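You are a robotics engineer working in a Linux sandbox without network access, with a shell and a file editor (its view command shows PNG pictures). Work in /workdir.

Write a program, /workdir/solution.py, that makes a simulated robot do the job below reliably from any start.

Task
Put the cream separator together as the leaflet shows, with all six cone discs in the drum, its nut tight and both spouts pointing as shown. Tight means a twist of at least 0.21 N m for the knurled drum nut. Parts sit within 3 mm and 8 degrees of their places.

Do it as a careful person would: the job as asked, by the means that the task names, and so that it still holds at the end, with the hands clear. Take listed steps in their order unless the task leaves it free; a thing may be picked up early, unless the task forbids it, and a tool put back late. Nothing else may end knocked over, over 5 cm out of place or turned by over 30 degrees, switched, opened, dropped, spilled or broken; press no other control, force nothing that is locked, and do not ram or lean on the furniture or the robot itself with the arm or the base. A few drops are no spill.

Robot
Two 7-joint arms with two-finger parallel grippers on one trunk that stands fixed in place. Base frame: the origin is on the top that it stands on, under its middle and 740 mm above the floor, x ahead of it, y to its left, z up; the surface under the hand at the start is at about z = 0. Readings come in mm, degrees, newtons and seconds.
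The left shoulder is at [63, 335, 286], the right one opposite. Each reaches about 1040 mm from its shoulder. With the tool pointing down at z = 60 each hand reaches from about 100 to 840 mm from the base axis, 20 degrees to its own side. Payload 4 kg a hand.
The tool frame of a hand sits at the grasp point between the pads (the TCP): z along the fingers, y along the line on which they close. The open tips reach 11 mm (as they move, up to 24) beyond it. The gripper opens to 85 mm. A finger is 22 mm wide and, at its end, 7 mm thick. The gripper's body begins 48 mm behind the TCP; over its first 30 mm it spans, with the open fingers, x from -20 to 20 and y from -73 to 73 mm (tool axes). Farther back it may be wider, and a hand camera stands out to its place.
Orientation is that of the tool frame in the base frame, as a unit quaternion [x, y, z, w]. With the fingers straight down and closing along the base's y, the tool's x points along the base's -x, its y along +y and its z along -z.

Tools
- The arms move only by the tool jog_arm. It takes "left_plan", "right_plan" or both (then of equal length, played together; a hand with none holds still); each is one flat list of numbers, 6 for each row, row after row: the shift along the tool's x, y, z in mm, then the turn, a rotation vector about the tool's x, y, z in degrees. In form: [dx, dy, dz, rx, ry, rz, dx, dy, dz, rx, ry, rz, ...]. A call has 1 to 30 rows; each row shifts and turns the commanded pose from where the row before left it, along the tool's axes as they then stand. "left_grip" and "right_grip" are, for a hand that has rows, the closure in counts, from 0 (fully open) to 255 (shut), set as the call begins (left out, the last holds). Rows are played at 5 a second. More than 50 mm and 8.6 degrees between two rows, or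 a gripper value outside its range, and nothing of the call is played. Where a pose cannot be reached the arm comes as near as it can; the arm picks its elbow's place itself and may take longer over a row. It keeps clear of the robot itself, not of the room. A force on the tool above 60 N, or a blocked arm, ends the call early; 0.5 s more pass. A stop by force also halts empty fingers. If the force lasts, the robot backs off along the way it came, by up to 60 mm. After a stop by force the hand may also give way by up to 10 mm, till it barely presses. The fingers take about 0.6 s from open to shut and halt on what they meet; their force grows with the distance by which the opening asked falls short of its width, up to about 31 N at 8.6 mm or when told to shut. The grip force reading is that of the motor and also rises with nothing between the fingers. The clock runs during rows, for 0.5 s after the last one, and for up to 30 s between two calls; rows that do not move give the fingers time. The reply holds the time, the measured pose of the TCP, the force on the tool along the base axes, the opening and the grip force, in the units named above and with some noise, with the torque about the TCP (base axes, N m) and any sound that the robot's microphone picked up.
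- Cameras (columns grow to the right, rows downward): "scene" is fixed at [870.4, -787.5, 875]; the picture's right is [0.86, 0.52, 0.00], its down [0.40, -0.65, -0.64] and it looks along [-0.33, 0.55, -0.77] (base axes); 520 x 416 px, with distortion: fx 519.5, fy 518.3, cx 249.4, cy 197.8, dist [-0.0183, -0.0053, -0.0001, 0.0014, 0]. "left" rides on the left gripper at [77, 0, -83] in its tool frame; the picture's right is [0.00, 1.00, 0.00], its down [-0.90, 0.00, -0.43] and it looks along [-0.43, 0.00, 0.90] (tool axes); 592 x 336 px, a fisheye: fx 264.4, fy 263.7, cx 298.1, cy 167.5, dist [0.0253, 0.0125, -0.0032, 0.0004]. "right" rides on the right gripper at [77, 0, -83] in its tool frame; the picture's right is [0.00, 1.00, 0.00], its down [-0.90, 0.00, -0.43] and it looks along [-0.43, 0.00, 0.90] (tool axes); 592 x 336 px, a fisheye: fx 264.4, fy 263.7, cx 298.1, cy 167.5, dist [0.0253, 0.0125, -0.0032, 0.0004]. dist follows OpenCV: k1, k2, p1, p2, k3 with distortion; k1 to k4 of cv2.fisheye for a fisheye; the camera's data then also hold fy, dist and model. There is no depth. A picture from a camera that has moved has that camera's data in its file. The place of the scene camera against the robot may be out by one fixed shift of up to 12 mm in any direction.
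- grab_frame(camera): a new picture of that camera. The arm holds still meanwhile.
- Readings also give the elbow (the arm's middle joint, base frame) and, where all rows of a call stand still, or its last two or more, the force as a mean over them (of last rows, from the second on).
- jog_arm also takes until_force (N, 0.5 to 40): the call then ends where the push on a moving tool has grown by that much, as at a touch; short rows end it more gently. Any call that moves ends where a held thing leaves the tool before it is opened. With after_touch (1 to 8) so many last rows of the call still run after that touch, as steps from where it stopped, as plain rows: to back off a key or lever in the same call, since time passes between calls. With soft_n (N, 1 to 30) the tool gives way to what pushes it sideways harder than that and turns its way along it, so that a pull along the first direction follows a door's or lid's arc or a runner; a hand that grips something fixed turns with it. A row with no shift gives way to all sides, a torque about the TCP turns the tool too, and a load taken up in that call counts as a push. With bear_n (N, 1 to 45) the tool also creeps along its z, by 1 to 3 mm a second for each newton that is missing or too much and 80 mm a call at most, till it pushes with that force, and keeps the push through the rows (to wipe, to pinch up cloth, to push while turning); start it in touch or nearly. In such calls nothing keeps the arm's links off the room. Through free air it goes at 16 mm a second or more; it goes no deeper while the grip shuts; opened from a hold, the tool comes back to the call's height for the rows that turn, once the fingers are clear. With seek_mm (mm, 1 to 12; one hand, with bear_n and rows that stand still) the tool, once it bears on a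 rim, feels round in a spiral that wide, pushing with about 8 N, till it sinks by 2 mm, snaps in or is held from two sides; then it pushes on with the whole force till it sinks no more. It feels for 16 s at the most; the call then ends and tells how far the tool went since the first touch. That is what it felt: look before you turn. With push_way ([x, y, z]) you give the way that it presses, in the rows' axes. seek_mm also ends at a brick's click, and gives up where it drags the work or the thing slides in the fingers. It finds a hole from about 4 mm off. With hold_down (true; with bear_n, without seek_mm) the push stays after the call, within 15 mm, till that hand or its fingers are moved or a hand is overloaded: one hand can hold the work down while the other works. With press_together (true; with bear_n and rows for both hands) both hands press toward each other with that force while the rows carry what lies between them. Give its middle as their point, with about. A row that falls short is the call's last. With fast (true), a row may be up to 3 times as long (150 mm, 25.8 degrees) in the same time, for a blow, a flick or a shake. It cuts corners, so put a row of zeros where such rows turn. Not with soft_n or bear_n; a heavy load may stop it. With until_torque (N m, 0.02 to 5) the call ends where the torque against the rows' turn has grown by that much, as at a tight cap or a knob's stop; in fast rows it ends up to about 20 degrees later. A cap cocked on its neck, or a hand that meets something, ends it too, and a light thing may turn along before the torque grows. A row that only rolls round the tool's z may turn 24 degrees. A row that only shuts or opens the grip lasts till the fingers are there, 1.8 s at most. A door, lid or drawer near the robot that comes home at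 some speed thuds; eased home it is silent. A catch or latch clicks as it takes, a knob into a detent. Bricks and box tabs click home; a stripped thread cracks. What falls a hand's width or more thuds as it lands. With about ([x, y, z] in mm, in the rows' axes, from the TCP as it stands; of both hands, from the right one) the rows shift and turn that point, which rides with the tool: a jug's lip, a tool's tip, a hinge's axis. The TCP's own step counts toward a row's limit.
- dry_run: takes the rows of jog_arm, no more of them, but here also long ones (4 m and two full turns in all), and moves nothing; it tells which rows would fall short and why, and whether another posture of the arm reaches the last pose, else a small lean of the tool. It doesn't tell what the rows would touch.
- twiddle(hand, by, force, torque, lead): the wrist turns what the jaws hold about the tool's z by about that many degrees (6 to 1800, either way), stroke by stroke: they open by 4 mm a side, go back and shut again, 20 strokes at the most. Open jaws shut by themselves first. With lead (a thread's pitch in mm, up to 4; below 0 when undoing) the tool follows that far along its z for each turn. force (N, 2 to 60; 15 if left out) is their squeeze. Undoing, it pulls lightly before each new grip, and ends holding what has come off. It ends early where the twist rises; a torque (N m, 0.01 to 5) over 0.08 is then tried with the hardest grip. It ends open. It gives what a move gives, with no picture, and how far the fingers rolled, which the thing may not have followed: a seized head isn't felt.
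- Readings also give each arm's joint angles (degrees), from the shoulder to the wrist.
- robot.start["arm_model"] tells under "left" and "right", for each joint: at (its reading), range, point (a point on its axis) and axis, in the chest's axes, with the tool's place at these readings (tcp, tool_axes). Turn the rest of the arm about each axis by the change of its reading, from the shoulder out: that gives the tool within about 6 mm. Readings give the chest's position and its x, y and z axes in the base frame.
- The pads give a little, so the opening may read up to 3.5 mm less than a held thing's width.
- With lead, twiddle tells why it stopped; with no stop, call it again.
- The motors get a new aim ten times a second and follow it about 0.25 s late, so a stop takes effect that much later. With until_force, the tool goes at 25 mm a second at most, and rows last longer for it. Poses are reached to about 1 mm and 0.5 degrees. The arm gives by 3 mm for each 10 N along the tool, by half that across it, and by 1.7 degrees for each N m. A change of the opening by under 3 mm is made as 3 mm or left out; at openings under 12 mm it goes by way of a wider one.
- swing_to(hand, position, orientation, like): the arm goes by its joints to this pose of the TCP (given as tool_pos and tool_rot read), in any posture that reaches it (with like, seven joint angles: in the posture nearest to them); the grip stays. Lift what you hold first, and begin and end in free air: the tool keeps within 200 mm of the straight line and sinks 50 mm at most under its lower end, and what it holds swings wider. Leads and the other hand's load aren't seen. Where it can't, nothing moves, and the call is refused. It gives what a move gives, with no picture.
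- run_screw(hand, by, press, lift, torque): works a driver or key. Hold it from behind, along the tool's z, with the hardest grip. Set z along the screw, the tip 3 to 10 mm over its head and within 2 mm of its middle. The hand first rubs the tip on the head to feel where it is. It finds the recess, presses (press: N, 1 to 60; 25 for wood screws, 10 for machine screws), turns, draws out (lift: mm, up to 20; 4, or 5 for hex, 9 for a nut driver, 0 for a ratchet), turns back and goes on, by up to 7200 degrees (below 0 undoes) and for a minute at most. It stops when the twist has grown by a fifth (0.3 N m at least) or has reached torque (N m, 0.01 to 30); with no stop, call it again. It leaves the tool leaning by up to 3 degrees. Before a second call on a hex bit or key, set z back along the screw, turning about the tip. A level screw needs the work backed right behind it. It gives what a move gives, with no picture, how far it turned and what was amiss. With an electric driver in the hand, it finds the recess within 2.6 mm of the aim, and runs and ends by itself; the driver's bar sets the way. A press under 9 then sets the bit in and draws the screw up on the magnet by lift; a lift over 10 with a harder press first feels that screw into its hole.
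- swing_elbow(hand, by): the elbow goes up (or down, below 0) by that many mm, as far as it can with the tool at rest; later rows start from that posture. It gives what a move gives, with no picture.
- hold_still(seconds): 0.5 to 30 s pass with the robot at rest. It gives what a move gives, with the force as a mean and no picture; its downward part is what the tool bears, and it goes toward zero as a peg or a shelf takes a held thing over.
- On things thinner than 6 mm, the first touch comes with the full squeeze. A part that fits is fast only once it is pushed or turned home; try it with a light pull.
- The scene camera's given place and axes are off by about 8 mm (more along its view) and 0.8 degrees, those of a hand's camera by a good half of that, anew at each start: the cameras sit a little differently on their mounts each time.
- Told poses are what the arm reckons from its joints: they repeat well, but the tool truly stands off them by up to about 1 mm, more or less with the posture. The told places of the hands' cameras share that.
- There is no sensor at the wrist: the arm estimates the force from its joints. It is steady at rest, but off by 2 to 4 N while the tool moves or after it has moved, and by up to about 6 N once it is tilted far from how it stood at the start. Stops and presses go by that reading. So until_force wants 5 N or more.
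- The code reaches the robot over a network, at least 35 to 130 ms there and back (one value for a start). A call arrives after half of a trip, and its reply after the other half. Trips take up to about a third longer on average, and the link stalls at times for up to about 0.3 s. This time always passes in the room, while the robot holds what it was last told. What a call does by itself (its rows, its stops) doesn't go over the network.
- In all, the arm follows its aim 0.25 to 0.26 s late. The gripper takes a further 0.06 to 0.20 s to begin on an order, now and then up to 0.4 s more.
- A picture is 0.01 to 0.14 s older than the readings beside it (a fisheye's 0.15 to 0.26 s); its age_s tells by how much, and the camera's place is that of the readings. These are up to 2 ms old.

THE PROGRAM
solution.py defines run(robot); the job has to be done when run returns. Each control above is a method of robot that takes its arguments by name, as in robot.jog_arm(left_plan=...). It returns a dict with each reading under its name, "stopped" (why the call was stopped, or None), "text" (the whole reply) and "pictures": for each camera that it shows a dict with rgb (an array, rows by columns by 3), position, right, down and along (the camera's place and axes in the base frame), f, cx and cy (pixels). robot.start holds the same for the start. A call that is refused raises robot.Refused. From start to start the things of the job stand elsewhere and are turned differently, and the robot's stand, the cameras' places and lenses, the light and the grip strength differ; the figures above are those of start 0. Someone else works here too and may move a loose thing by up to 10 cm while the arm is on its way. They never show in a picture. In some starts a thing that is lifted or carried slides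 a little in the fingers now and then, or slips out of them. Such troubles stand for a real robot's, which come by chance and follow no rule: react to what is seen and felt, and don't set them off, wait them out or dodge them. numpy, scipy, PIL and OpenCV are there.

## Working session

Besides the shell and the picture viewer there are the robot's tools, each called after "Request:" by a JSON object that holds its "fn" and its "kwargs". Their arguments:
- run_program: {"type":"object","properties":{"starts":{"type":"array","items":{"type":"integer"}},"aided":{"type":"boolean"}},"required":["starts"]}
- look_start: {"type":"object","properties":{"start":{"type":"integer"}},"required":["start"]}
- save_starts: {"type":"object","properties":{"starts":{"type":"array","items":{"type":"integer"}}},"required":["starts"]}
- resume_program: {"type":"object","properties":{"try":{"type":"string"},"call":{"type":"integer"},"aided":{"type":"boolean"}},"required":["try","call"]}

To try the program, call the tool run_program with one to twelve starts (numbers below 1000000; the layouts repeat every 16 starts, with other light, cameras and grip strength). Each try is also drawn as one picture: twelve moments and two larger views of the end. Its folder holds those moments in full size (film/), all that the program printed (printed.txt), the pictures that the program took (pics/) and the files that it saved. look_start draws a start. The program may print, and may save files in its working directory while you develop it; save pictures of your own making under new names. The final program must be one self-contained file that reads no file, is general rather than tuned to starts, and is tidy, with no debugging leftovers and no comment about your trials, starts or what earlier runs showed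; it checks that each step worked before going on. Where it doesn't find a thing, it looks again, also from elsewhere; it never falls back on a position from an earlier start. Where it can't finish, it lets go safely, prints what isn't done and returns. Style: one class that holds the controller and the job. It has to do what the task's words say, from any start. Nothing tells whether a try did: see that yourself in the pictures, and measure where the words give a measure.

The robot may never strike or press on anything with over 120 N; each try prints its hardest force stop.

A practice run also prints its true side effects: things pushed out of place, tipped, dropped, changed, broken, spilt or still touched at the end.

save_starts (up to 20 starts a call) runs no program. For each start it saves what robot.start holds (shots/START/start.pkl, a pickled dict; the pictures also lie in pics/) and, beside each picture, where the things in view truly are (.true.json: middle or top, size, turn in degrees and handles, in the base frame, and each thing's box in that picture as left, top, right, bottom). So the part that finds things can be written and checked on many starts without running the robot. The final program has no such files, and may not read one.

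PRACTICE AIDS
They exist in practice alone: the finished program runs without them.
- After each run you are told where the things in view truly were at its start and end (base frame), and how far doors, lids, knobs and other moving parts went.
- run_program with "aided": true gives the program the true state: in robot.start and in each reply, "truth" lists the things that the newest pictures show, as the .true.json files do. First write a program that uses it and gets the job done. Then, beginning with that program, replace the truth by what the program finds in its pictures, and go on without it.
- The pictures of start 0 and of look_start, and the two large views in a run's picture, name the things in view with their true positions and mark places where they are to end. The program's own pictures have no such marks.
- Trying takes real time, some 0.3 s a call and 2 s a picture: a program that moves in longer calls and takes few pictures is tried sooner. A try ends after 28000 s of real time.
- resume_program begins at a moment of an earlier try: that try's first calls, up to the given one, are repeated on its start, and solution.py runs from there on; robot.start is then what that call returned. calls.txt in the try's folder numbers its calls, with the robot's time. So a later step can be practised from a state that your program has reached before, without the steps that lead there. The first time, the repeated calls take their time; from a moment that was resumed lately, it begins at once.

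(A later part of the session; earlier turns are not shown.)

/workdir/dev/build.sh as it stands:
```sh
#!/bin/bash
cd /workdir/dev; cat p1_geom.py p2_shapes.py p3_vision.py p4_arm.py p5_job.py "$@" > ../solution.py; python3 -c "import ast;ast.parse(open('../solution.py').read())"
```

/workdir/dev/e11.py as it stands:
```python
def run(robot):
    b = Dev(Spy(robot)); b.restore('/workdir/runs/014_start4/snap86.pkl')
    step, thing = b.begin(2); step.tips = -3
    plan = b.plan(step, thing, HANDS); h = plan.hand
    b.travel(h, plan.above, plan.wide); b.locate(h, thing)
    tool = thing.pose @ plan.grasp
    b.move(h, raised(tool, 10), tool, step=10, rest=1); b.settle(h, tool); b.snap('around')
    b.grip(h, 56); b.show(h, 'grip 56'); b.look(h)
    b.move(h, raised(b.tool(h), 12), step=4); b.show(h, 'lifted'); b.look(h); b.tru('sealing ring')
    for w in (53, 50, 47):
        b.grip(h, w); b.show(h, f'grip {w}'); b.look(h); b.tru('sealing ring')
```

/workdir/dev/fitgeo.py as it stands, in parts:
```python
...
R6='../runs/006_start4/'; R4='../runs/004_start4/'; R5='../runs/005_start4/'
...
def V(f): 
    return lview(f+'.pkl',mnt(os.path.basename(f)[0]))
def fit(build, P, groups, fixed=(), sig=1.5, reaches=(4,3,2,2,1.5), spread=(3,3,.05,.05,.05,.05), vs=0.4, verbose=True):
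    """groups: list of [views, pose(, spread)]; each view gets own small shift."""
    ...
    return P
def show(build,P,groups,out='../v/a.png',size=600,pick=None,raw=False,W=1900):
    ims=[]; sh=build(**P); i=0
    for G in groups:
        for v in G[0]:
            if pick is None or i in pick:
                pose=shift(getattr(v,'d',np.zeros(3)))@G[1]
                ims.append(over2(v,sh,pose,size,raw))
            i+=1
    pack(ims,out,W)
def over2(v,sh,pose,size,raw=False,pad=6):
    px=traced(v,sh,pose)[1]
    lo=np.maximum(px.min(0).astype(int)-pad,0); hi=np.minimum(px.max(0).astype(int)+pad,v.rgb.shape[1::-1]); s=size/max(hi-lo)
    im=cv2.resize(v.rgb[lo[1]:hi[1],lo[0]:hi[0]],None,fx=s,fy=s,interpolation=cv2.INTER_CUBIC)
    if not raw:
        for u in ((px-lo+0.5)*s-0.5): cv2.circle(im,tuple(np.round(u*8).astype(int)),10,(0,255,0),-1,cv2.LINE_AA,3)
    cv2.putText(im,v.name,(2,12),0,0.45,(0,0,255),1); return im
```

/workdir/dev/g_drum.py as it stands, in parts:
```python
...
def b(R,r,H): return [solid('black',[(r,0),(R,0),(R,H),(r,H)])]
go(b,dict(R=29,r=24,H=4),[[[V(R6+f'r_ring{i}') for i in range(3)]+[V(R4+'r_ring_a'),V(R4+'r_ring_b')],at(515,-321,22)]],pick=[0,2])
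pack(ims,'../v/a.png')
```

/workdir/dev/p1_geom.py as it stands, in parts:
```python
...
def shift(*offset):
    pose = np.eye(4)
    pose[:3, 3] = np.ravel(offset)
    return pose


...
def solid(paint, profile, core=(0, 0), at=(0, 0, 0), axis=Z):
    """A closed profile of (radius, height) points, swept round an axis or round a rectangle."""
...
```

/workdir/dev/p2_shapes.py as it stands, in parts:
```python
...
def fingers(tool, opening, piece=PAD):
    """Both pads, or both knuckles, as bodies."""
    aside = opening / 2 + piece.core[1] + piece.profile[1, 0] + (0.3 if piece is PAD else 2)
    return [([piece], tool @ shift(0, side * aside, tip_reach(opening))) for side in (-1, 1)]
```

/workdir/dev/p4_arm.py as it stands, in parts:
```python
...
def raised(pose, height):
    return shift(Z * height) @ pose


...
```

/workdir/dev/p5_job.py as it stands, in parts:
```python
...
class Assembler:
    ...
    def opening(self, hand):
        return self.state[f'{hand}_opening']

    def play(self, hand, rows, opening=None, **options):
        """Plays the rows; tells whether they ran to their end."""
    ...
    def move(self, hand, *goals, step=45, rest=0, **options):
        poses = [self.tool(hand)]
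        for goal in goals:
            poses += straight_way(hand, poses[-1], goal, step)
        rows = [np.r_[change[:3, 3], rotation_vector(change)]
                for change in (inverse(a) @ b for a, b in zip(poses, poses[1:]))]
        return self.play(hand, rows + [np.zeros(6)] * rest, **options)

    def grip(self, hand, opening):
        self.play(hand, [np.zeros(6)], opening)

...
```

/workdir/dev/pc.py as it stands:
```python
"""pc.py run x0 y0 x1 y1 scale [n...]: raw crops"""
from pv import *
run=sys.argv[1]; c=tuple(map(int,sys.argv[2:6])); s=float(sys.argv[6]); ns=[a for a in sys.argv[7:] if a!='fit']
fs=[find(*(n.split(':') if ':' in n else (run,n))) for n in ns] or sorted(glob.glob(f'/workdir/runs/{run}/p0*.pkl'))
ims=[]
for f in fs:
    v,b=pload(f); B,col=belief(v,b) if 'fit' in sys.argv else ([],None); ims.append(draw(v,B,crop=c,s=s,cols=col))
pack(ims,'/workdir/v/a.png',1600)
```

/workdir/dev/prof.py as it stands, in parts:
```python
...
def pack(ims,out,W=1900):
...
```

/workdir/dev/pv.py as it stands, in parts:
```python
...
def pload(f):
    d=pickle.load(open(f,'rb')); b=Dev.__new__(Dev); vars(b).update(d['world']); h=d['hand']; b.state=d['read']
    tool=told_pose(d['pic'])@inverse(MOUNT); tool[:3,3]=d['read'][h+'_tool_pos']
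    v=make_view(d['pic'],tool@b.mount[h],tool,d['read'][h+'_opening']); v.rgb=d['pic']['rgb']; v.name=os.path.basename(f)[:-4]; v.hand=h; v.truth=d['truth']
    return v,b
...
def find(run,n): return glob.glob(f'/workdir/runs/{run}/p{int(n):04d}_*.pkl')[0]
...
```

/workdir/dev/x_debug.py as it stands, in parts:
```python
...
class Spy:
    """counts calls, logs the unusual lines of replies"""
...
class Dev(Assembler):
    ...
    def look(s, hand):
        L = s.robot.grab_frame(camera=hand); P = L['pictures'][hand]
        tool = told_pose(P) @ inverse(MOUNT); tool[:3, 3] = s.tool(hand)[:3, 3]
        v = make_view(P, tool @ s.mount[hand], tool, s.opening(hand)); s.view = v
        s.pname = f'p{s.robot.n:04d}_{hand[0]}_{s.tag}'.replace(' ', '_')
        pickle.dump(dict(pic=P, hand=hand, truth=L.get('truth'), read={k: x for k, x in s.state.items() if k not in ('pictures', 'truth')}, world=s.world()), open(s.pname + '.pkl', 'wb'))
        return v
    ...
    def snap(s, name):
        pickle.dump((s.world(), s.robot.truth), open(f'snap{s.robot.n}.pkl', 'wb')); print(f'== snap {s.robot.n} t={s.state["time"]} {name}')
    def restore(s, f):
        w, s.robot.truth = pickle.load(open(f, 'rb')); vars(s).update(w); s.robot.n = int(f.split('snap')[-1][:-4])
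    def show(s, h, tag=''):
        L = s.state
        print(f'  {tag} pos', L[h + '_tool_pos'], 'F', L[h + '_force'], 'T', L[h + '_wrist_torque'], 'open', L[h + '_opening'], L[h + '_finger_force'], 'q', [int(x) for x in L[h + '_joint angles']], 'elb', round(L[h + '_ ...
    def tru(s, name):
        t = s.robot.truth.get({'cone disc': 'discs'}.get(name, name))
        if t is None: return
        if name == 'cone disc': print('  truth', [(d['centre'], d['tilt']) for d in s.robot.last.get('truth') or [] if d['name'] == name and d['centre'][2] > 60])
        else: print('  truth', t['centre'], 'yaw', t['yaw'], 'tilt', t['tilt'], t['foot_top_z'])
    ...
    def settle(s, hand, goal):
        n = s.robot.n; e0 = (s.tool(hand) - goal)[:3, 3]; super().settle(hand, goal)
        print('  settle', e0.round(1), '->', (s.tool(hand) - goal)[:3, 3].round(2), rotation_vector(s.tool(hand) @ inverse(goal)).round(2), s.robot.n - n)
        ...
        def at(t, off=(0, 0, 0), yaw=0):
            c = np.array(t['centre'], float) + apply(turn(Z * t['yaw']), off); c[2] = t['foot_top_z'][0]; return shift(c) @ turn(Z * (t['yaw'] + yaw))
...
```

View /workdir/v/a.png

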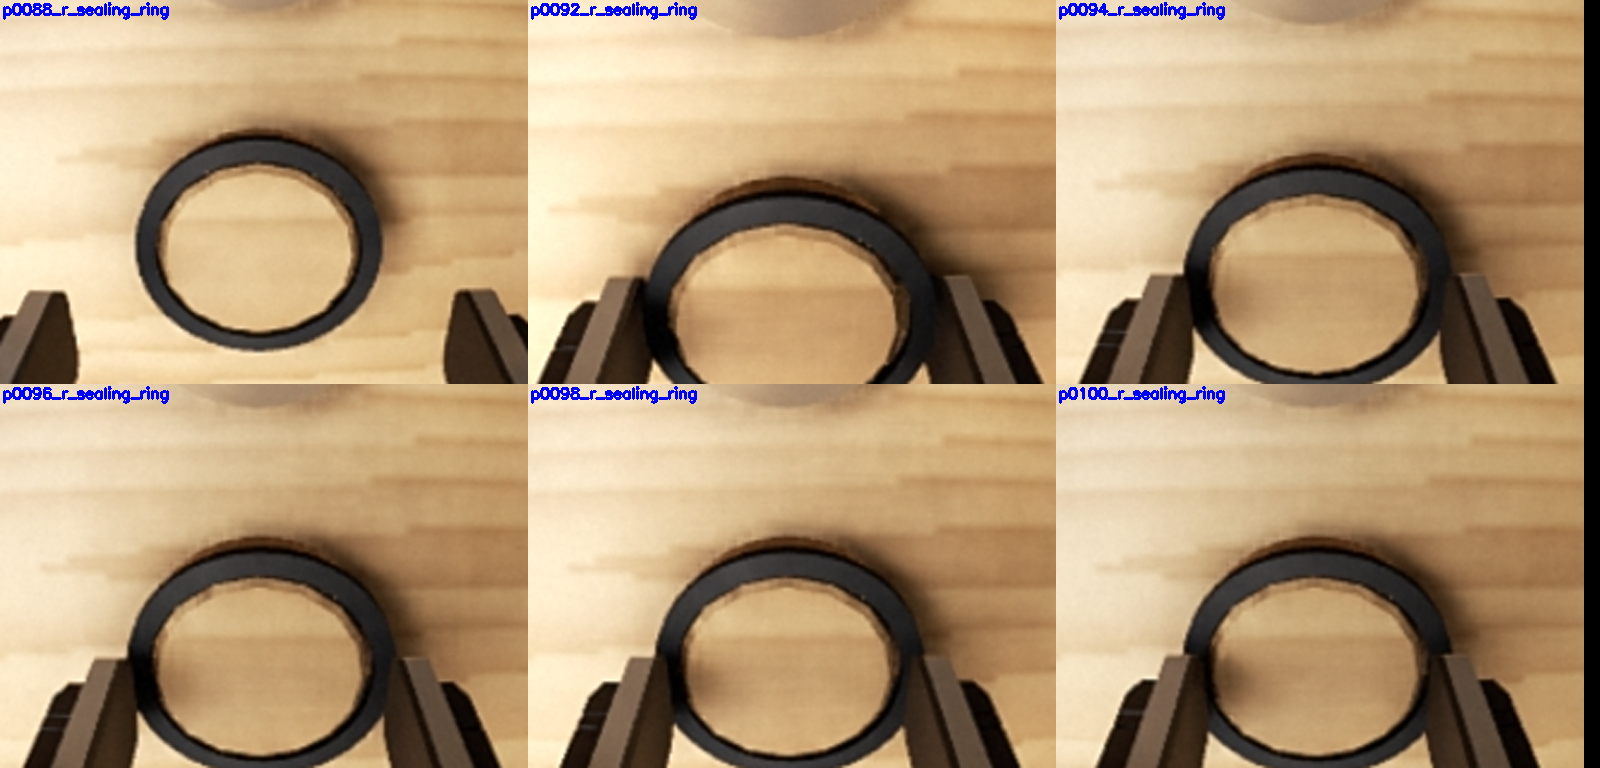

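```bash
cd /workdir/dev; cat > g_plinth.py <<'E'
from fitgeo import *
import pv
ims=[]
v,bb=pv.pload(pv.find('014_start4',93)); v.hand_bodies=fingers(v.tool,45)
def b(r0,z1,r1,z2): return [solid('x',[(0,10),(r0,10),(r0,z1),(r1,z1),(r1,z2),(0,z2)])]
G=[[[v],at(514.9,-320.9,0),(.5,.5,.1,.02,.02,.02)]]
P=dict(r0=28,z1=22,r1=23,z2=25)
for i in range(3): P=fit(b,P,G,vs=.1,reaches=(4,3,2,1.5))
ims.append(over2(v,b(**P),shift(v.d)@G[0][1],600,pad=15));ims.append(over2(v,b(**P),shift(v.d)@G[0][1],600,True,pad=15))
def b(r0,z1,R,ri,z2,r1,z3): return [solid('x',[(0,10),(r0,10),(r0,z1),(r1,z1),(r1,z3),(0,z3)]),solid('x',[(ri,z1),(R,z1),(R,z2),(ri,z2)])]
vs=[V(R4+'r_ring_a'),V(R4+'r_ring_b')]+[V(R6+f'r_ring{i}') for i in range(3)]
G=[[vs,at(514.9,-320.9,0),(.5,.5,.1,.02,.02,.02)],[[pv.pload(pv.find('015_start4',n))[0] for n in (88,94)],at(514.9,-320.9,0),(.5,.5,.1,.02,.02,.02)]]
P=dict(r0=28,z1=22,R=29,ri=24,z2=26,r1=23,z3=25)
for i in range(3): P=fit(b,P,G,vs=.4,reaches=(3,2,1.5))
for i in (1,3): ims.append(over2(vs[i],b(**P),shift(vs[i].d)@G[0][1],600,pad=8))
pack(ims,'../v/a.png',1300)
E
python3 g_plinth.py
```

```text
support 0.604 r0=26.31 z1=21.61 r1=23.27 z2=25.11
   [ 514.88 -320.91   -0.  ] tilt 0.0 yaw 0.0  dview [0. 0. 0.]
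support 0.610 r0=26.19 z1=21.44 r1=23.27 z2=25.18
   [ 514.9 -320.9   -0. ] tilt 0.0 yaw 0.0  dview [0. 0. 0.]
support 0.613 r0=26.17 z1=21.41 r1=23.26 z2=25.21
   [ 514.91 -320.9    -0.  ] tilt 0.0 yaw 0.0  dview [0. 0. 0.]
support 0.738 r0=26.22 z1=21.78 R=29.10 ri=22.91 z2=24.80 r1=22.94 z3=24.41
   [ 515.56 -320.85   -0.01] tilt 0.0 yaw -0.0  dview [0.08 0.1  0.03]
   [ 514.95 -320.87    0.  ] tilt 0.0 yaw 0.0  dview [0.15 0.08 0.1 ]
support 0.747 r0=26.00 z1=21.84 R=29.08 ri=22.86 z2=24.82 r1=22.90 z3=24.40
   [ 515.73 -320.79   -0.01] tilt 0.0 yaw -0.0  dview [0.04 0.11 0.02]
   [ 515.01 -320.85    0.01] tilt 0.0 yaw 0.0  dview [0.14 0.08 0.1 ]
support 0.747 r0=25.95 z1=21.90 R=29.07 ri=22.85 z2=24.86 r1=22.88 z3=24.45
   [ 515.78 -320.76   -0.02] tilt 0.0 yaw -0.0  dview [0.05 0.11 0.02]
   [ 515.06 -320.85    0.01] tilt 0.0 yaw 0.0  dview [0.14 0.09 0.1 ]
```

View /workdir/v/a.png

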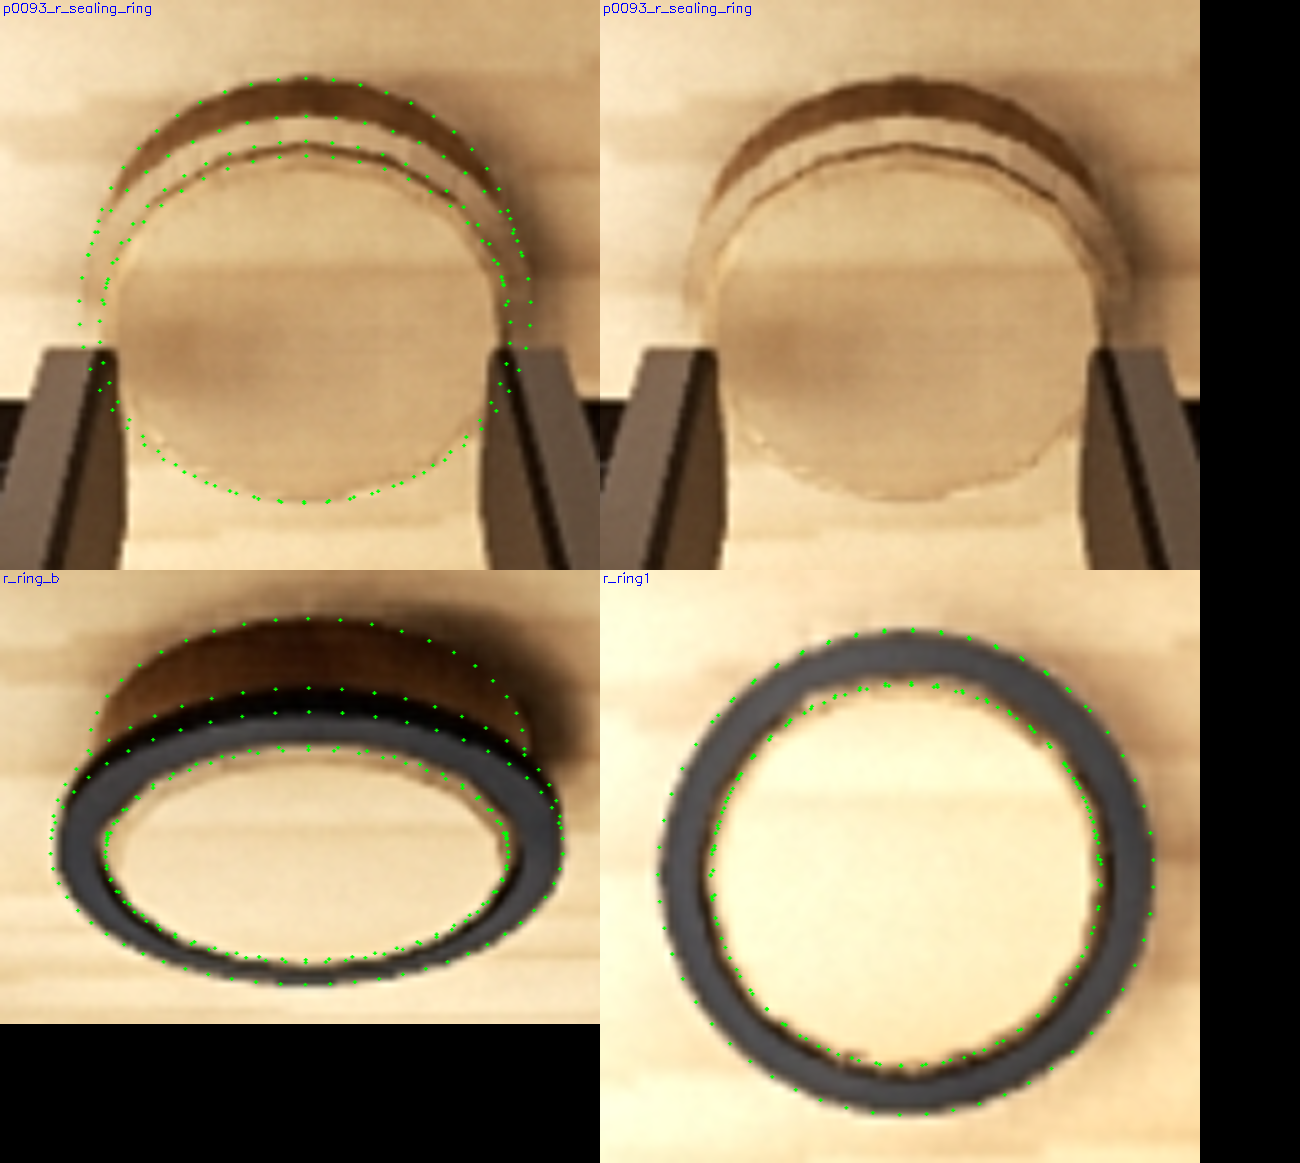

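```bash
cd /workdir/dev; cat > e11.py <<'E'
def run(robot):
    b = Dev(Spy(robot)); b.restore('/workdir/runs/015_start4/snap90.pkl'); h='right'
    tool = raised(b.tool(h), -4)
    for w in (56, 54, 51, 47):
        b.move(h, tool, step=10, rest=1, opening=70)
        b.play(h, [np.zeros(6)] * 4, w); b.show(h, f'grip {w}'); b.look(h)
        b.move(h, raised(b.tool(h), 8), step=1.5, rest=2); b.show(h, 'lifted'); b.look(h); b.tru('sealing ring')
        if b.robot.truth['sealing ring']['centre'][2] > 28: break
    b.snap('held')
E
./build.sh x_debug.py e11.py
```

```text
(no output)
```

Request:
{"fn": "resume_program", "kwargs": {"try": "015_start4", "call": 90, "aided": true}}

```text
start 4: the program ran to its end; ended at 141 s after 20 calls; force stops 0; side effects: cs seal is still touched; picture: runs/016_start4/film.png
truly, at the start (base frame, mm): separator stand middle [520.0, -75.0, 62.0], turned 90.0 degrees; crank middle [423.0, 149.0, 21.0], turned 88.0 degrees; drum bottom middle [471.0, -413.0, 52.0], turned 47.0 degrees; sealing ring middle [515.0, -321.0, 24.0], turned 90.0 degrees; cone disc middle [676.0, -406.0, 29.0], turned 90.0 degrees; cone disc middle [675.0, -321.0, 29.0], turned 90.0 degrees; cone disc middle [675.0, -236.0, 29.0], turned 90.0 degrees; cone disc middle [596.0, -406.0, 29.0], turned 90.0 degrees; cone disc middle [595.0, -321.0, 29.0], turned 90.0 degrees; cone disc middle [595.0, -236.0, 29.0], turned 90.0 degrees; drum hood middle [673.0, -75.0, 25.0], turned 31.0 degrees; skim milk spout middle [632.0, 171.0, 44.0], turned 38.0 degrees; cream spout middle [527.0, 180.0, 31.0], turned 138.0 degrees; float chamber middle [653.0, 369.0, 31.0], turned -144.0 degrees; float middle [410.0, -288.0, 24.0], turned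 84.0 degrees; milk tank middle [446.0, 314.0, 53.0], turned 88.0 degrees
truly, at the end (base frame, mm): separator stand middle [520.0, -75.0, 62.0], turned 90.0 degrees; crank middle [520.0, -2.0, 47.0], turned 90.0 degrees; drum bottom middle [520.0, -86.0, 154.0], turned 81.0 degrees; sealing ring middle [518.0, -322.0, 28.0], turned 86.0 degrees; cone disc middle [676.0, -406.0, 29.0], turned 90.0 degrees; cone disc middle [675.0, -321.0, 29.0], turned 90.0 degrees; cone disc middle [674.0, -236.0, 29.0], turned 90.0 degrees; cone disc middle [596.0, -406.0, 29.0], turned 90.0 degrees; cone disc middle [595.0, -321.0, 29.0], turned 90.0 degrees; cone disc middle [595.0, -237.0, 29.0], turned 90.0 degrees; drum hood middle [673.0, -75.0, 25.0], turned 31.0 degrees; skim milk spout middle [632.0, 171.0, 44.0], turned 38.0 degrees; cream spout middle [527.0, 180.0, 31.0], turned 138.0 degrees; float chamber middle [653.0, 369.0, 31.0], turned -144.0 degrees; float middle [410.0, -289.0, 24.0], turned 84.0 degrees; milk tank middle [446.0, 314.0, 53.0], turned 88.0 degrees
  grip 56 pos [514.9, -321.6, 34.8] F [2.2, 0.0, 0.6] T [0.1, 0.24, -0.06] open 58.1 3.3 q [0, 41, 0, 104, 0, 34, 0] elb -1
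  lifted pos [514.5, -321.5, 42.5] F [2.5, -1.6, 0.1] T [0.35, 0.22, -0.03] open 58.1 5.1 q [0, 40, 0, 104, 0, 35, 0] elb -1
  truth [515.0, -322.0, 26.0] yaw 90.0 tilt 2 [23.0, 29.0]
  grip 54 pos [514.4, -321.5, 34.4] F [1.9, -1.1, 2.2] T [0.33, 0.23, 0.08] open 57.8 9.0 q [0, 41, 0, 104, -1, 34, 0] elb -1
  lifted pos [514.7, -321.2, 42.3] F [1.1, -0.1, 1.6] T [0.11, 0.12, -0.02] open 56.4 6.1 q [0, 40, 0, 104, -1, 35, 0] elb -1
  truth [516.0, -322.0, 27.0] yaw 90.0 tilt 3 [23.0, 31.0]
  grip 51 pos [514.2, -321.8, 35.1] F [0.7, -0.3, 2.3] T [0.28, 0.05, -0.02] open 58.1 16.7 q [0, 41, 0, 104, 0, 34, 0] elb -1
   ![104] stopped in row 8 (right hand): the held thing left the tool; the commanded pose is now the measured one
  lifted pos [514.6, -322.0, 43.2] F [1.2, 0.6, 1.8] T [0.06, 0.1, -0.04] open 51.2 0.4 q [0, 40, 0, 104, 0, 35, 0] elb -1
  truth [516.0, -322.0, 28.0] yaw 89.0 tilt 2 [25.0, 31.0]
  grip 47 pos [514.0, -321.8, 34.5] F [0.1, 0.5, 1.9] T [0.09, -0.09, -0.02] open 57.8 25.1 q [0, 41, 0, 104, 0, 34, 0] elb -1
  lifted pos [514.5, -321.2, 42.5] F [-0.4, 0.6, -0.8] T [0.08, -0.2, -0.15] open 55.1 17.9 q [0, 40, 0, 104, 0, 35, 0] elb -1
  truth [518.0, -322.0, 28.0] yaw 86.0 tilt 8 [22.0, 34.0]
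== snap 110 t=141.0 held
```

```bash
cd /workdir/dev; python3 pc.py 016_start4 190 130 410 290 2.4
```

```text
(no output)
```

View /workdir/v/a.png

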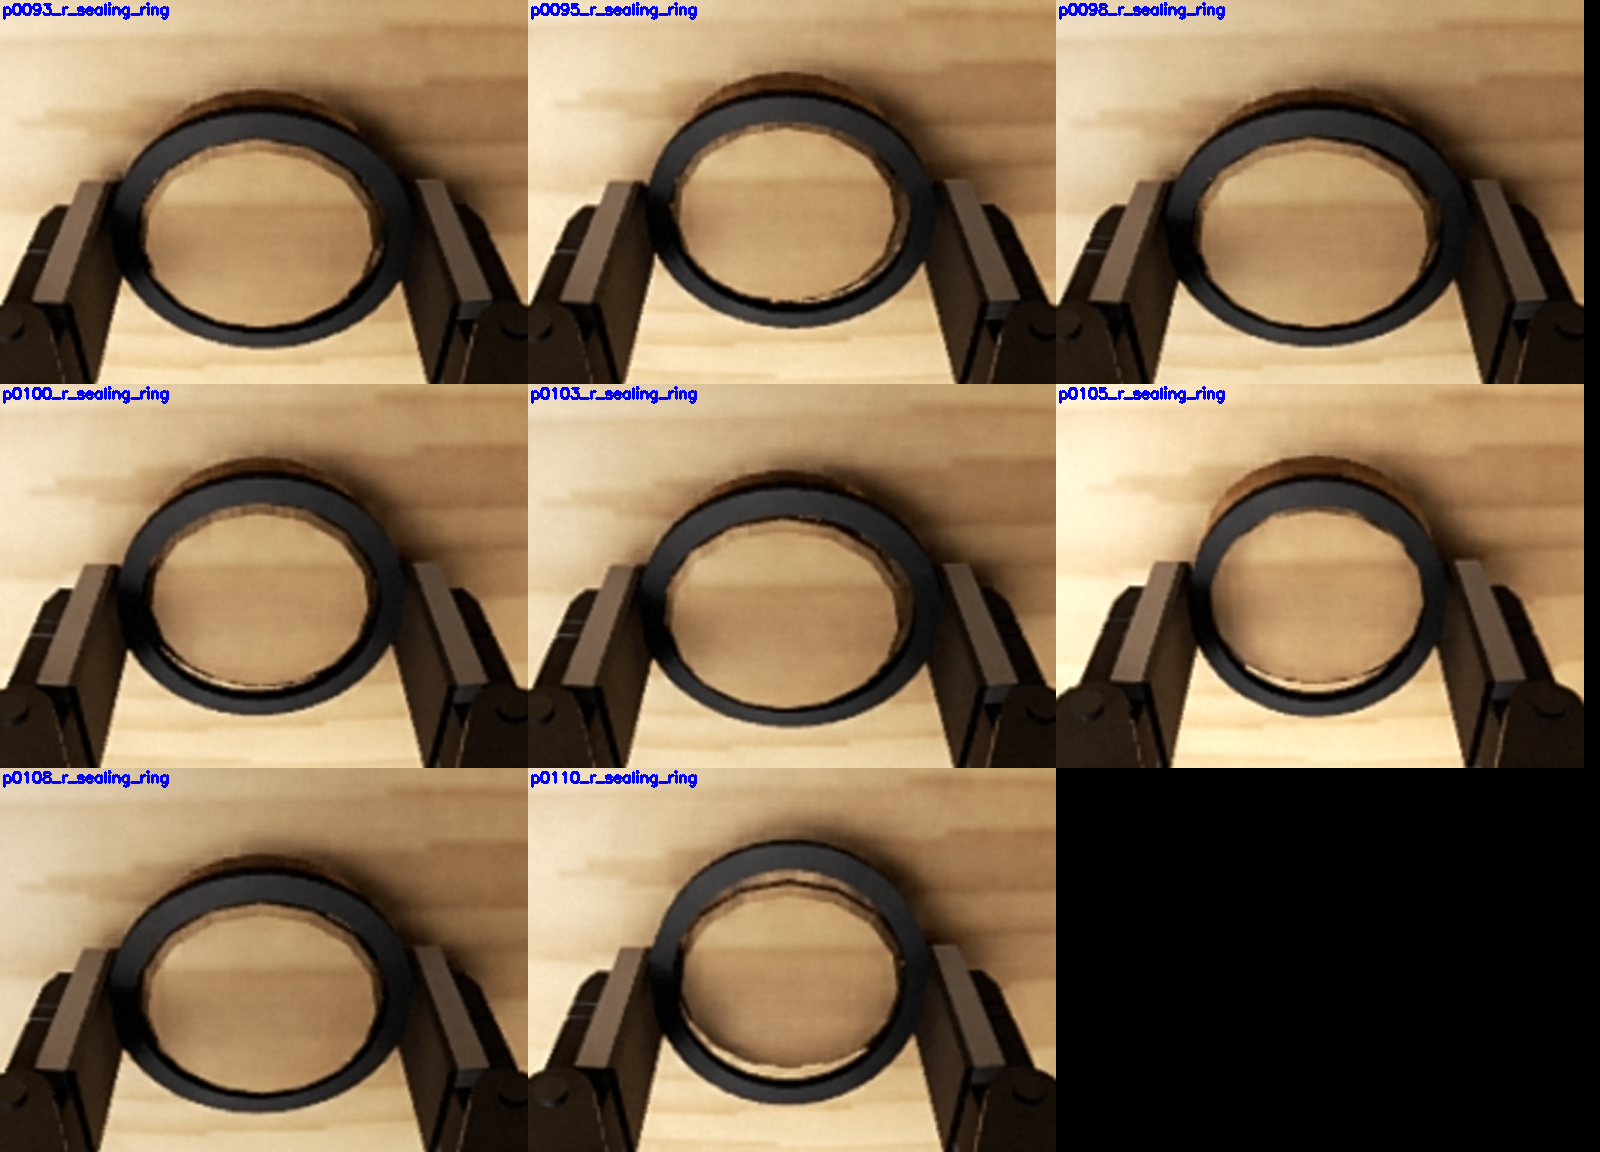

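```bash
cd /workdir/dev; cat > e11.py <<'E'
def run(robot):
    b = Dev(Spy(robot)); b.restore('/workdir/runs/015_start4/snap90.pkl'); h='right'
    tool = raised(b.tool(h), -6)
    def t(): x = b.robot.truth['sealing ring']; return f"{x['centre']} {x['tilt']} {x['foot_top_z']}"
    def o(): return f"{b.opening(h)} {b.state[h+'_finger_force']} Fy {b.state[h+'_force'][1]} y {b.tool(h)[1,3]}"
    for w in (59, 58.3, 57.6, 57, 56.3, 55.5):
        b.move(h, tool, step=10, rest=1, opening=70)
        b.play(h, [np.zeros(6)] * 3, w); a = o()
        b.move(h, raised(b.tool(h), 14), step=2, rest=1); b.look(h); print(w, a, '|', o(), t())
        b.move(h, raised(tool, 4), step=3, rest=1)
    b.grip(h, 70); b.look(h); print(t())
E
./build.sh x_debug.py e11.py
```

```text
(no output)
```

Request:
{"fn": "resume_program", "kwargs": {"try": "015_start4", "call": 90, "aided": true}}

```text
start 4: the program ran to its end; ended at 159 s after 32 calls; force stops 0; side effects: none; picture: runs/017_start4/film.png
truly, at the start (base frame, mm): separator stand middle [520.0, -75.0, 62.0], turned 90.0 degrees; crank middle [423.0, 149.0, 21.0], turned 88.0 degrees; drum bottom middle [471.0, -413.0, 52.0], turned 47.0 degrees; sealing ring middle [515.0, -321.0, 24.0], turned 90.0 degrees; cone disc middle [676.0, -406.0, 29.0], turned 90.0 degrees; cone disc middle [675.0, -321.0, 29.0], turned 90.0 degrees; cone disc middle [675.0, -236.0, 29.0], turned 90.0 degrees; cone disc middle [596.0, -406.0, 29.0], turned 90.0 degrees; cone disc middle [595.0, -321.0, 29.0], turned 90.0 degrees; cone disc middle [595.0, -236.0, 29.0], turned 90.0 degrees; drum hood middle [673.0, -75.0, 25.0], turned 31.0 degrees; skim milk spout middle [632.0, 171.0, 44.0], turned 38.0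 degrees; cream spout middle [527.0, 180.0, 31.0], turned 138.0 degrees; float chamber middle [653.0, 369.0, 31.0], turned -144.0 degrees; float middle [410.0, -288.0, 24.0], turned 84.0 degrees; milk tank middle [446.0, 314.0, 53.0], turned 88.0 degrees
truly, at the end (base frame, mm): separator stand middle [520.0, -75.0, 62.0], turned 90.0 degrees; crank middle [520.0, -2.0, 47.0], turned 90.0 degrees; drum bottom middle [520.0, -86.0, 154.0], turned 81.0 degrees; sealing ring middle [515.0, -327.0, 24.0], turned 94.0 degrees; cone disc middle [676.0, -405.0, 29.0], turned 90.0 degrees; cone disc middle [675.0, -320.0, 29.0], turned 90.0 degrees; cone disc middle [675.0, -235.0, 29.0], turned 90.0 degrees; cone disc middle [596.0, -406.0, 29.0], turned 90.0 degrees; cone disc middle [595.0, -321.0, 29.0], turned 90.0 degrees; cone disc middle [595.0, -236.0, 29.0], turned 90.0 degrees; drum hood middle [673.0, -75.0, 25.0], turned 31.0 degrees; skim milk spout middle [632.0, 171.0, 44.0], turned 38.0 degrees; cream spout middle [527.0, 180.0, 31.0], turned 138.0 degrees; float chamber middle [653.0, 369.0, 31.0], turned -144.0 degrees; float middle [410.0, -288.0, 24.0], turned 84.0 degrees; milk tank middle [446.0, 314.0, 53.0], turned 88.0 degrees
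59 59.1 0.1 Fy -0.1 y -321.6 | 59.1 0.1 Fy -1.3 y -321.5 [515.0, -321.0, 24.0] 0 [22.0, 26.0]
58.3 58.4 0.1 Fy -0.9 y -322.0 | 58.4 0.1 Fy -1.7 y -322.1 [515.0, -322.0, 24.0] 0 [22.0, 26.0]
57.6 57.8 0.5 Fy -1.9 y -321.7 | 57.1 0.2 Fy -0.3 y -321.5 [515.0, -327.0, 23.0] 24 [10.0, 37.0]
57 57.8 0.9 Fy -1.3 y -322.1 | 57.1 0.1 Fy 0.7 y -321.1 [515.0, -327.0, 24.0] 25 [9.0, 38.0]
56.3 56.8 1.4 Fy -2.9 y -322.1 | 56.4 0.1 Fy -0.2 y -321.3 [515.0, -327.0, 24.0] 25 [9.0, 38.0]
55.5 56.1 2.1 Fy -2.7 y -322.8 | 55.1 0.1 Fy -0.7 y -321.5 [515.0, -327.0, 24.0] 25 [9.0, 38.0]
[515.0, -327.0, 24.0] 25 [9.0, 38.0]
```

```bash
cd /workdir/dev; python3 pc.py 017_start4 190 120 410 280 2.4 $(ls ../runs/017_start4/p0*.pkl | sed 's/.*p0*\([0-9]*\)_r.*/\1/' | head -3)
```

```text
(no output)
```

View /workdir/v/a.png

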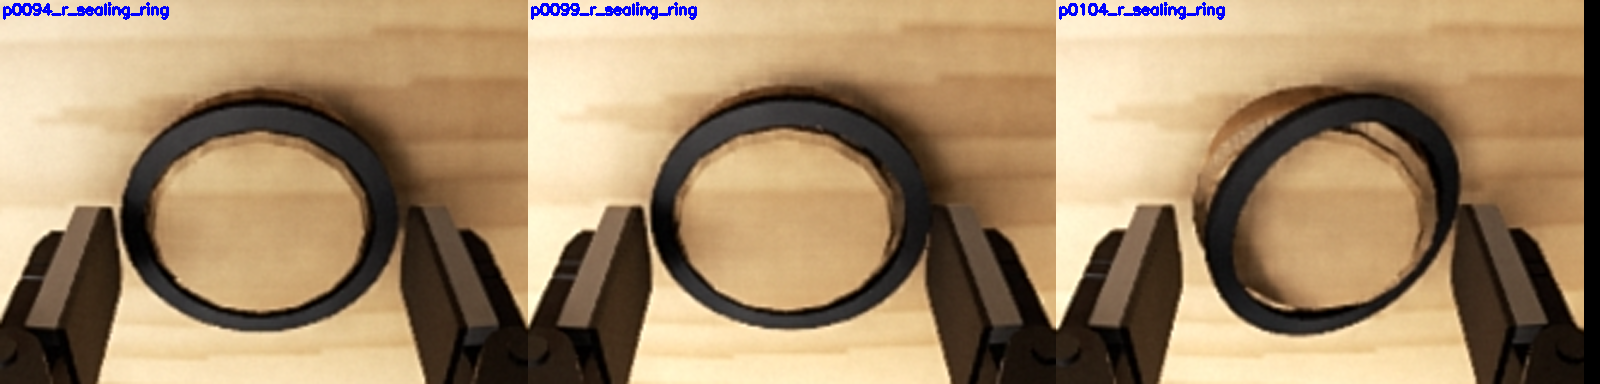

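```bash
cd /workdir/dev; cat > e11.py <<'E'
def run(robot):
    b = Dev(Spy(robot)); b.restore('/workdir/runs/015_start4/snap90.pkl'); h='right'
    tool = raised(b.tool(h), -6)
    def t(): x = b.robot.truth['sealing ring']; return f"{x['centre']} {x['tilt']} {x['foot_top_z']}"
    def o(): return f"{b.opening(h)} {b.state[h+'_finger_force']} Fy {b.state[h+'_force'][1]} {b.tool(h)[1:3,3]}"
    for w in (55, 53.5, 52):
        b.move(h, tool, step=10, rest=1, opening=70); b.settle(h, tool)
        b.play(h, [np.zeros(6)] * 2, w); print(w, o())
        for z in (6, 9, 12, 30):
            b.move(h, raised(tool, z), step=1.5 if z < 20 else 6); b.look(h); print('  ', z, o(), t())
        z = b.robot.truth['sealing ring']['centre'][2]
        if z < 35: break
        b.move(h, raised(b.tool(h), 24 + 4.5 - z), step=6, rest=1); b.grip(h, 64); b.look(h); print('  back', t())
        if b.robot.truth['sealing ring']['tilt'] > 1: break
E
./build.sh x_debug.py e11.py
```

```text
(no output)
```

Request:
{"fn": "resume_program", "kwargs": {"try": "015_start4", "call": 90, "aided": true}}

```text
start 4: the program ran to its end; ended at 130 s after 12 calls; force stops 0; side effects: none; picture: runs/018_start4/film.png
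truly, at the start (base frame, mm): separator stand middle [520.0, -75.0, 62.0], turned 90.0 degrees; crank middle [423.0, 149.0, 21.0], turned 88.0 degrees; drum bottom middle [471.0, -413.0, 52.0], turned 47.0 degrees; sealing ring middle [515.0, -321.0, 24.0], turned 90.0 degrees; cone disc middle [676.0, -406.0, 29.0], turned 90.0 degrees; cone disc middle [675.0, -321.0, 29.0], turned 90.0 degrees; cone disc middle [675.0, -236.0, 29.0], turned 90.0 degrees; cone disc middle [596.0, -406.0, 29.0], turned 90.0 degrees; cone disc middle [595.0, -321.0, 29.0], turned 90.0 degrees; cone disc middle [595.0, -236.0, 29.0], turned 90.0 degrees; drum hood middle [673.0, -75.0, 25.0], turned 31.0 degrees; skim milk spout middle [632.0, 171.0, 44.0], turned 38.0 degrees; cream spout middle [527.0, 180.0, 31.0], turned 138.0 degrees; float chamber middle [653.0, 369.0, 31.0], turned -144.0 degrees; float middle [410.0, -288.0, 24.0], turned 84.0 degrees; milk tank middle [446.0, 314.0, 53.0], turned 88.0 degrees
truly, at the end (base frame, mm): separator stand middle [520.0, -75.0, 62.0], turned 90.0 degrees; crank middle [520.0, -2.0, 47.0], turned 90.0 degrees; drum bottom middle [520.0, -86.0, 154.0], turned 81.0 degrees; sealing ring middle [515.0, -323.0, 24.0], turned 91.0 degrees; cone disc middle [676.0, -406.0, 29.0], turned 90.0 degrees; cone disc middle [675.0, -321.0, 29.0], turned 90.0 degrees; cone disc middle [675.0, -236.0, 29.0], turned 90.0 degrees; cone disc middle [596.0, -406.0, 29.0], turned 90.0 degrees; cone disc middle [595.0, -321.0, 29.0], turned 90.0 degrees; cone disc middle [595.0, -236.0, 29.0], turned 90.0 degrees; drum hood middle [673.0, -75.0, 25.0], turned 31.0 degrees; skim milk spout middle [632.0, 171.0, 44.0], turned 38.0 degrees; cream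 spout middle [527.0, 180.0, 31.0], turned 138.0 degrees; float chamber middle [653.0, 369.0, 31.0], turned -144.0 degrees; float middle [410.0, -288.0, 24.0], turned 84.0 degrees; milk tank middle [446.0, 314.0, 53.0], turned 88.0 degrees
  settle [ 0.7 -0.1 -0.3] -> [ 0.  -0.8 -0.2] [ 0.11  0.   -0.  ] 2
55 57.8 7.4 Fy 0.6 [-322.3   32.3]
   6 56.1 2.5 Fy 0.5 [-321.3   40. ] [516.0, -322.0, 26.0] 2 [23.0, 29.0]
   9 57.8 5.7 Fy -0.1 [-320.9   40.8] [515.0, -322.0, 26.0] 2 [23.0, 29.0]
   12 56.8 5.8 Fy 0.3 [-321.9   45. ] [515.0, -322.0, 27.0] 3 [23.0, 31.0]
   ![101] stopped in row 3 (right hand): the held thing left the tool; the commanded pose is now the measured one
   30 54.5 0.0 Fy -0.4 [-321.7   60.1] [515.0, -323.0, 24.0] 0 [22.0, 26.0]
```

```bash
cd /workdir/dev; python3 pc.py 018_start4 200 130 400 280 3.9; sed -n 88,103p ../runs/018_start4/calls.txt
```

```text
88 118.5 s grab_frame
89 119.9 s jog_arm
90 120.8 s jog_arm
91 121.8 s jog_arm
92 122.8 s jog_arm
93 123.7 s jog_arm
94 125.1 s jog_arm
95 126.7 s jog_arm
96 126.8 s grab_frame
97 127.8 s jog_arm
98 127.8 s grab_frame
99 129.0 s jog_arm
100 129.1 s grab_frame
101 130.1 s jog_arm
102 130.1 s grab_frame
```

View /workdir/v/a.png

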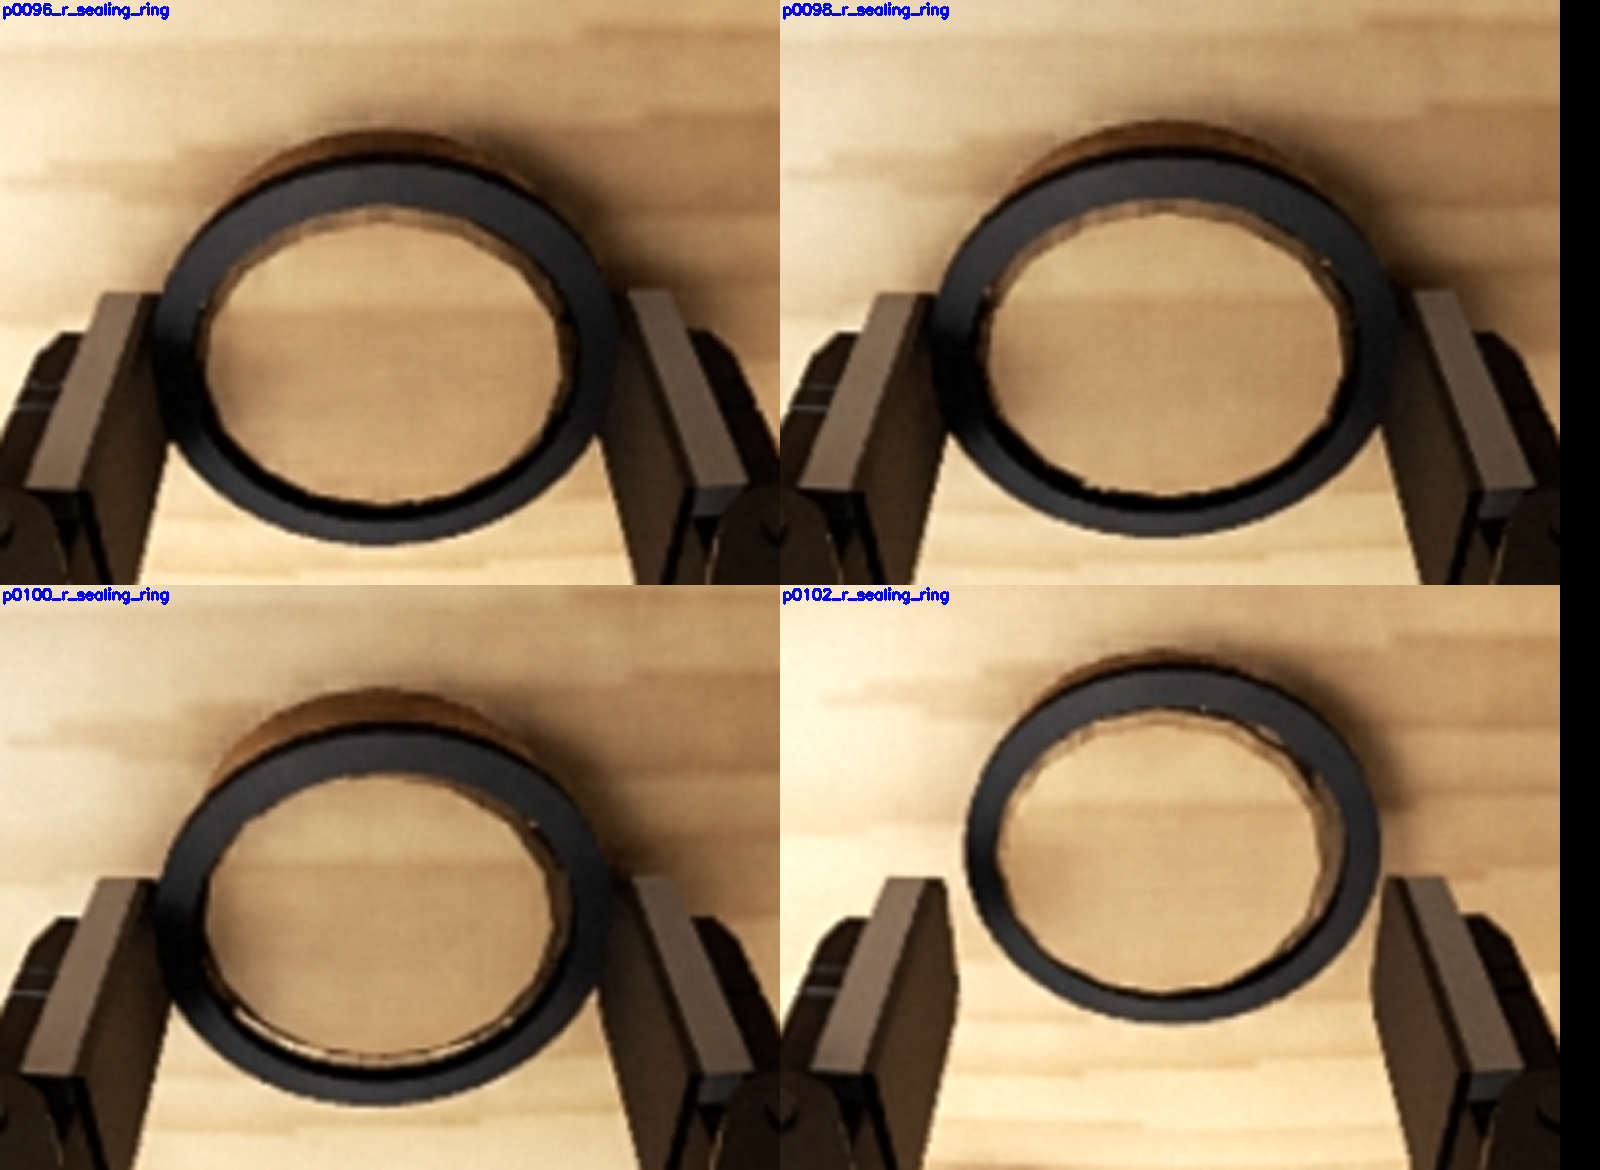

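```bash
cd /workdir/dev; cat > e11.py <<'E'
def run(robot):
    b = Dev(Spy(robot)); b.restore('/workdir/runs/015_start4/snap90.pkl'); h='right'
    tool = raised(b.tool(h), -3); c = np.array([514.9, -320.9, 0]); tool[:2, 3] = c[:2]
    def t(): x = b.robot.truth['sealing ring']; return f"{x['centre']} tilt {x['tilt']} yaw {x['yaw']} {x['foot_top_z']}"
    def o(): return f"{b.opening(h)} {b.state[h+'_finger_force']} F {b.state[h+'_force']} {b.tool(h)[1:3,3]}"
    for w in (55.5, 54, 56.5):
        b.move(h, tool, step=10, rest=1, opening=70); b.settle(h, tool)
        b.play(h, [np.zeros(6)] * 2, w); print(w, o())
        for k in range(3):
            b.play(h, [np.r_[0, 0, -0.75, 0, 0, 5]] * 4); b.look(h); print('  ', k, o(), t())
        b.move(h, raised(b.tool(h), 20), step=5); b.look(h); print('   up', o(), t())
        z = b.robot.truth['sealing ring']['centre'][2]
        if z < 35: break
        b.snap('held')
        b.move(h, raised(b.tool(h), 24 + 4.5 - z), step=6, rest=1); b.grip(h, 64); b.look(h); print('  back', t())
        if b.robot.truth['sealing ring']['tilt'] > 1: break
E
./build.sh x_debug.py e11.py
```

```text
(no output)
```

Request:
{"fn": "resume_program", "kwargs": {"try": "015_start4", "call": 90, "aided": true}}

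```text
start 4: the program ran to its end; ended at 129 s after 10 calls; force stops 0; side effects: none; picture: runs/019_start4/film.png
truly, at the start (base frame, mm): separator stand middle [520.0, -75.0, 62.0], turned 90.0 degrees; crank middle [423.0, 149.0, 21.0], turned 88.0 degrees; drum bottom middle [471.0, -413.0, 52.0], turned 47.0 degrees; sealing ring middle [515.0, -321.0, 24.0], turned 90.0 degrees; cone disc middle [676.0, -406.0, 29.0], turned 90.0 degrees; cone disc middle [675.0, -321.0, 29.0], turned 90.0 degrees; cone disc middle [675.0, -236.0, 29.0], turned 90.0 degrees; cone disc middle [596.0, -406.0, 29.0], turned 90.0 degrees; cone disc middle [595.0, -321.0, 29.0], turned 90.0 degrees; cone disc middle [595.0, -236.0, 29.0], turned 90.0 degrees; drum hood middle [673.0, -75.0, 25.0], turned 31.0 degrees; skim milk spout middle [632.0, 171.0, 44.0], turned 38.0 degrees; cream spout middle [527.0, 180.0, 31.0], turned 138.0 degrees; float chamber middle [653.0, 369.0, 31.0], turned -144.0 degrees; float middle [410.0, -288.0, 24.0], turned 84.0 degrees; milk tank middle [446.0, 314.0, 53.0], turned 88.0 degrees
truly, at the end (base frame, mm): separator stand middle [520.0, -75.0, 62.0], turned 90.0 degrees; crank middle [520.0, -2.0, 47.0], turned 90.0 degrees; drum bottom middle [520.0, -86.0, 154.0], turned 81.0 degrees; sealing ring middle [516.0, -322.0, 24.0], turned 33.0 degrees; cone disc middle [676.0, -406.0, 29.0], turned 90.0 degrees; cone disc middle [675.0, -321.0, 29.0], turned 90.0 degrees; cone disc middle [675.0, -236.0, 29.0], turned 90.0 degrees; cone disc middle [596.0, -406.0, 29.0], turned 90.0 degrees; cone disc middle [595.0, -321.0, 29.0], turned 90.0 degrees; cone disc middle [595.0, -236.0, 29.0], turned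 90.0 degrees; drum hood middle [673.0, -75.0, 25.0], turned 31.0 degrees; skim milk spout middle [632.0, 171.0, 44.0], turned 38.0 degrees; cream spout middle [527.0, 180.0, 31.0], turned 138.0 degrees; float chamber middle [653.0, 369.0, 31.0], turned -144.0 degrees; float middle [410.0, -288.0, 24.0], turned 84.0 degrees; milk tank middle [446.0, 314.0, 53.0], turned 88.0 degrees
  settle [ 0.2  0.  -0.2] -> [ 0.2  0.  -0.2] [-0. -0.  0.] 0
55.5 58.1 5.6 F [1.5, 0.2, 0.6] [-320.9   35.3]
   0 57.1 3.7 F [1.2, -2.5, 0.7] [-320.5   38.6] [516.0, -321.0, 25.0] tilt 1 yaw 70.0 [23.0, 27.0]
   1 57.8 4.4 F [1.1, -0.2, 0.7] [-320.9   42.2] [515.0, -322.0, 26.0] tilt 2 yaw 50.0 [23.0, 28.0]
   ![97] stopped in row 4 (right hand): the held thing left the tool; the commanded pose is now the measured one
   2 55.1 0.2 F [1.7, -0.1, 3.1] [-321.1   45.4] [516.0, -322.0, 24.0] tilt 0 yaw 33.0 [22.0, 26.0]
   up 55.1 0.0 F [1.3, 0.8, 2.9] [-321.3   65.6] [516.0, -322.0, 24.0] tilt 0 yaw 33.0 [22.0, 26.0]
```

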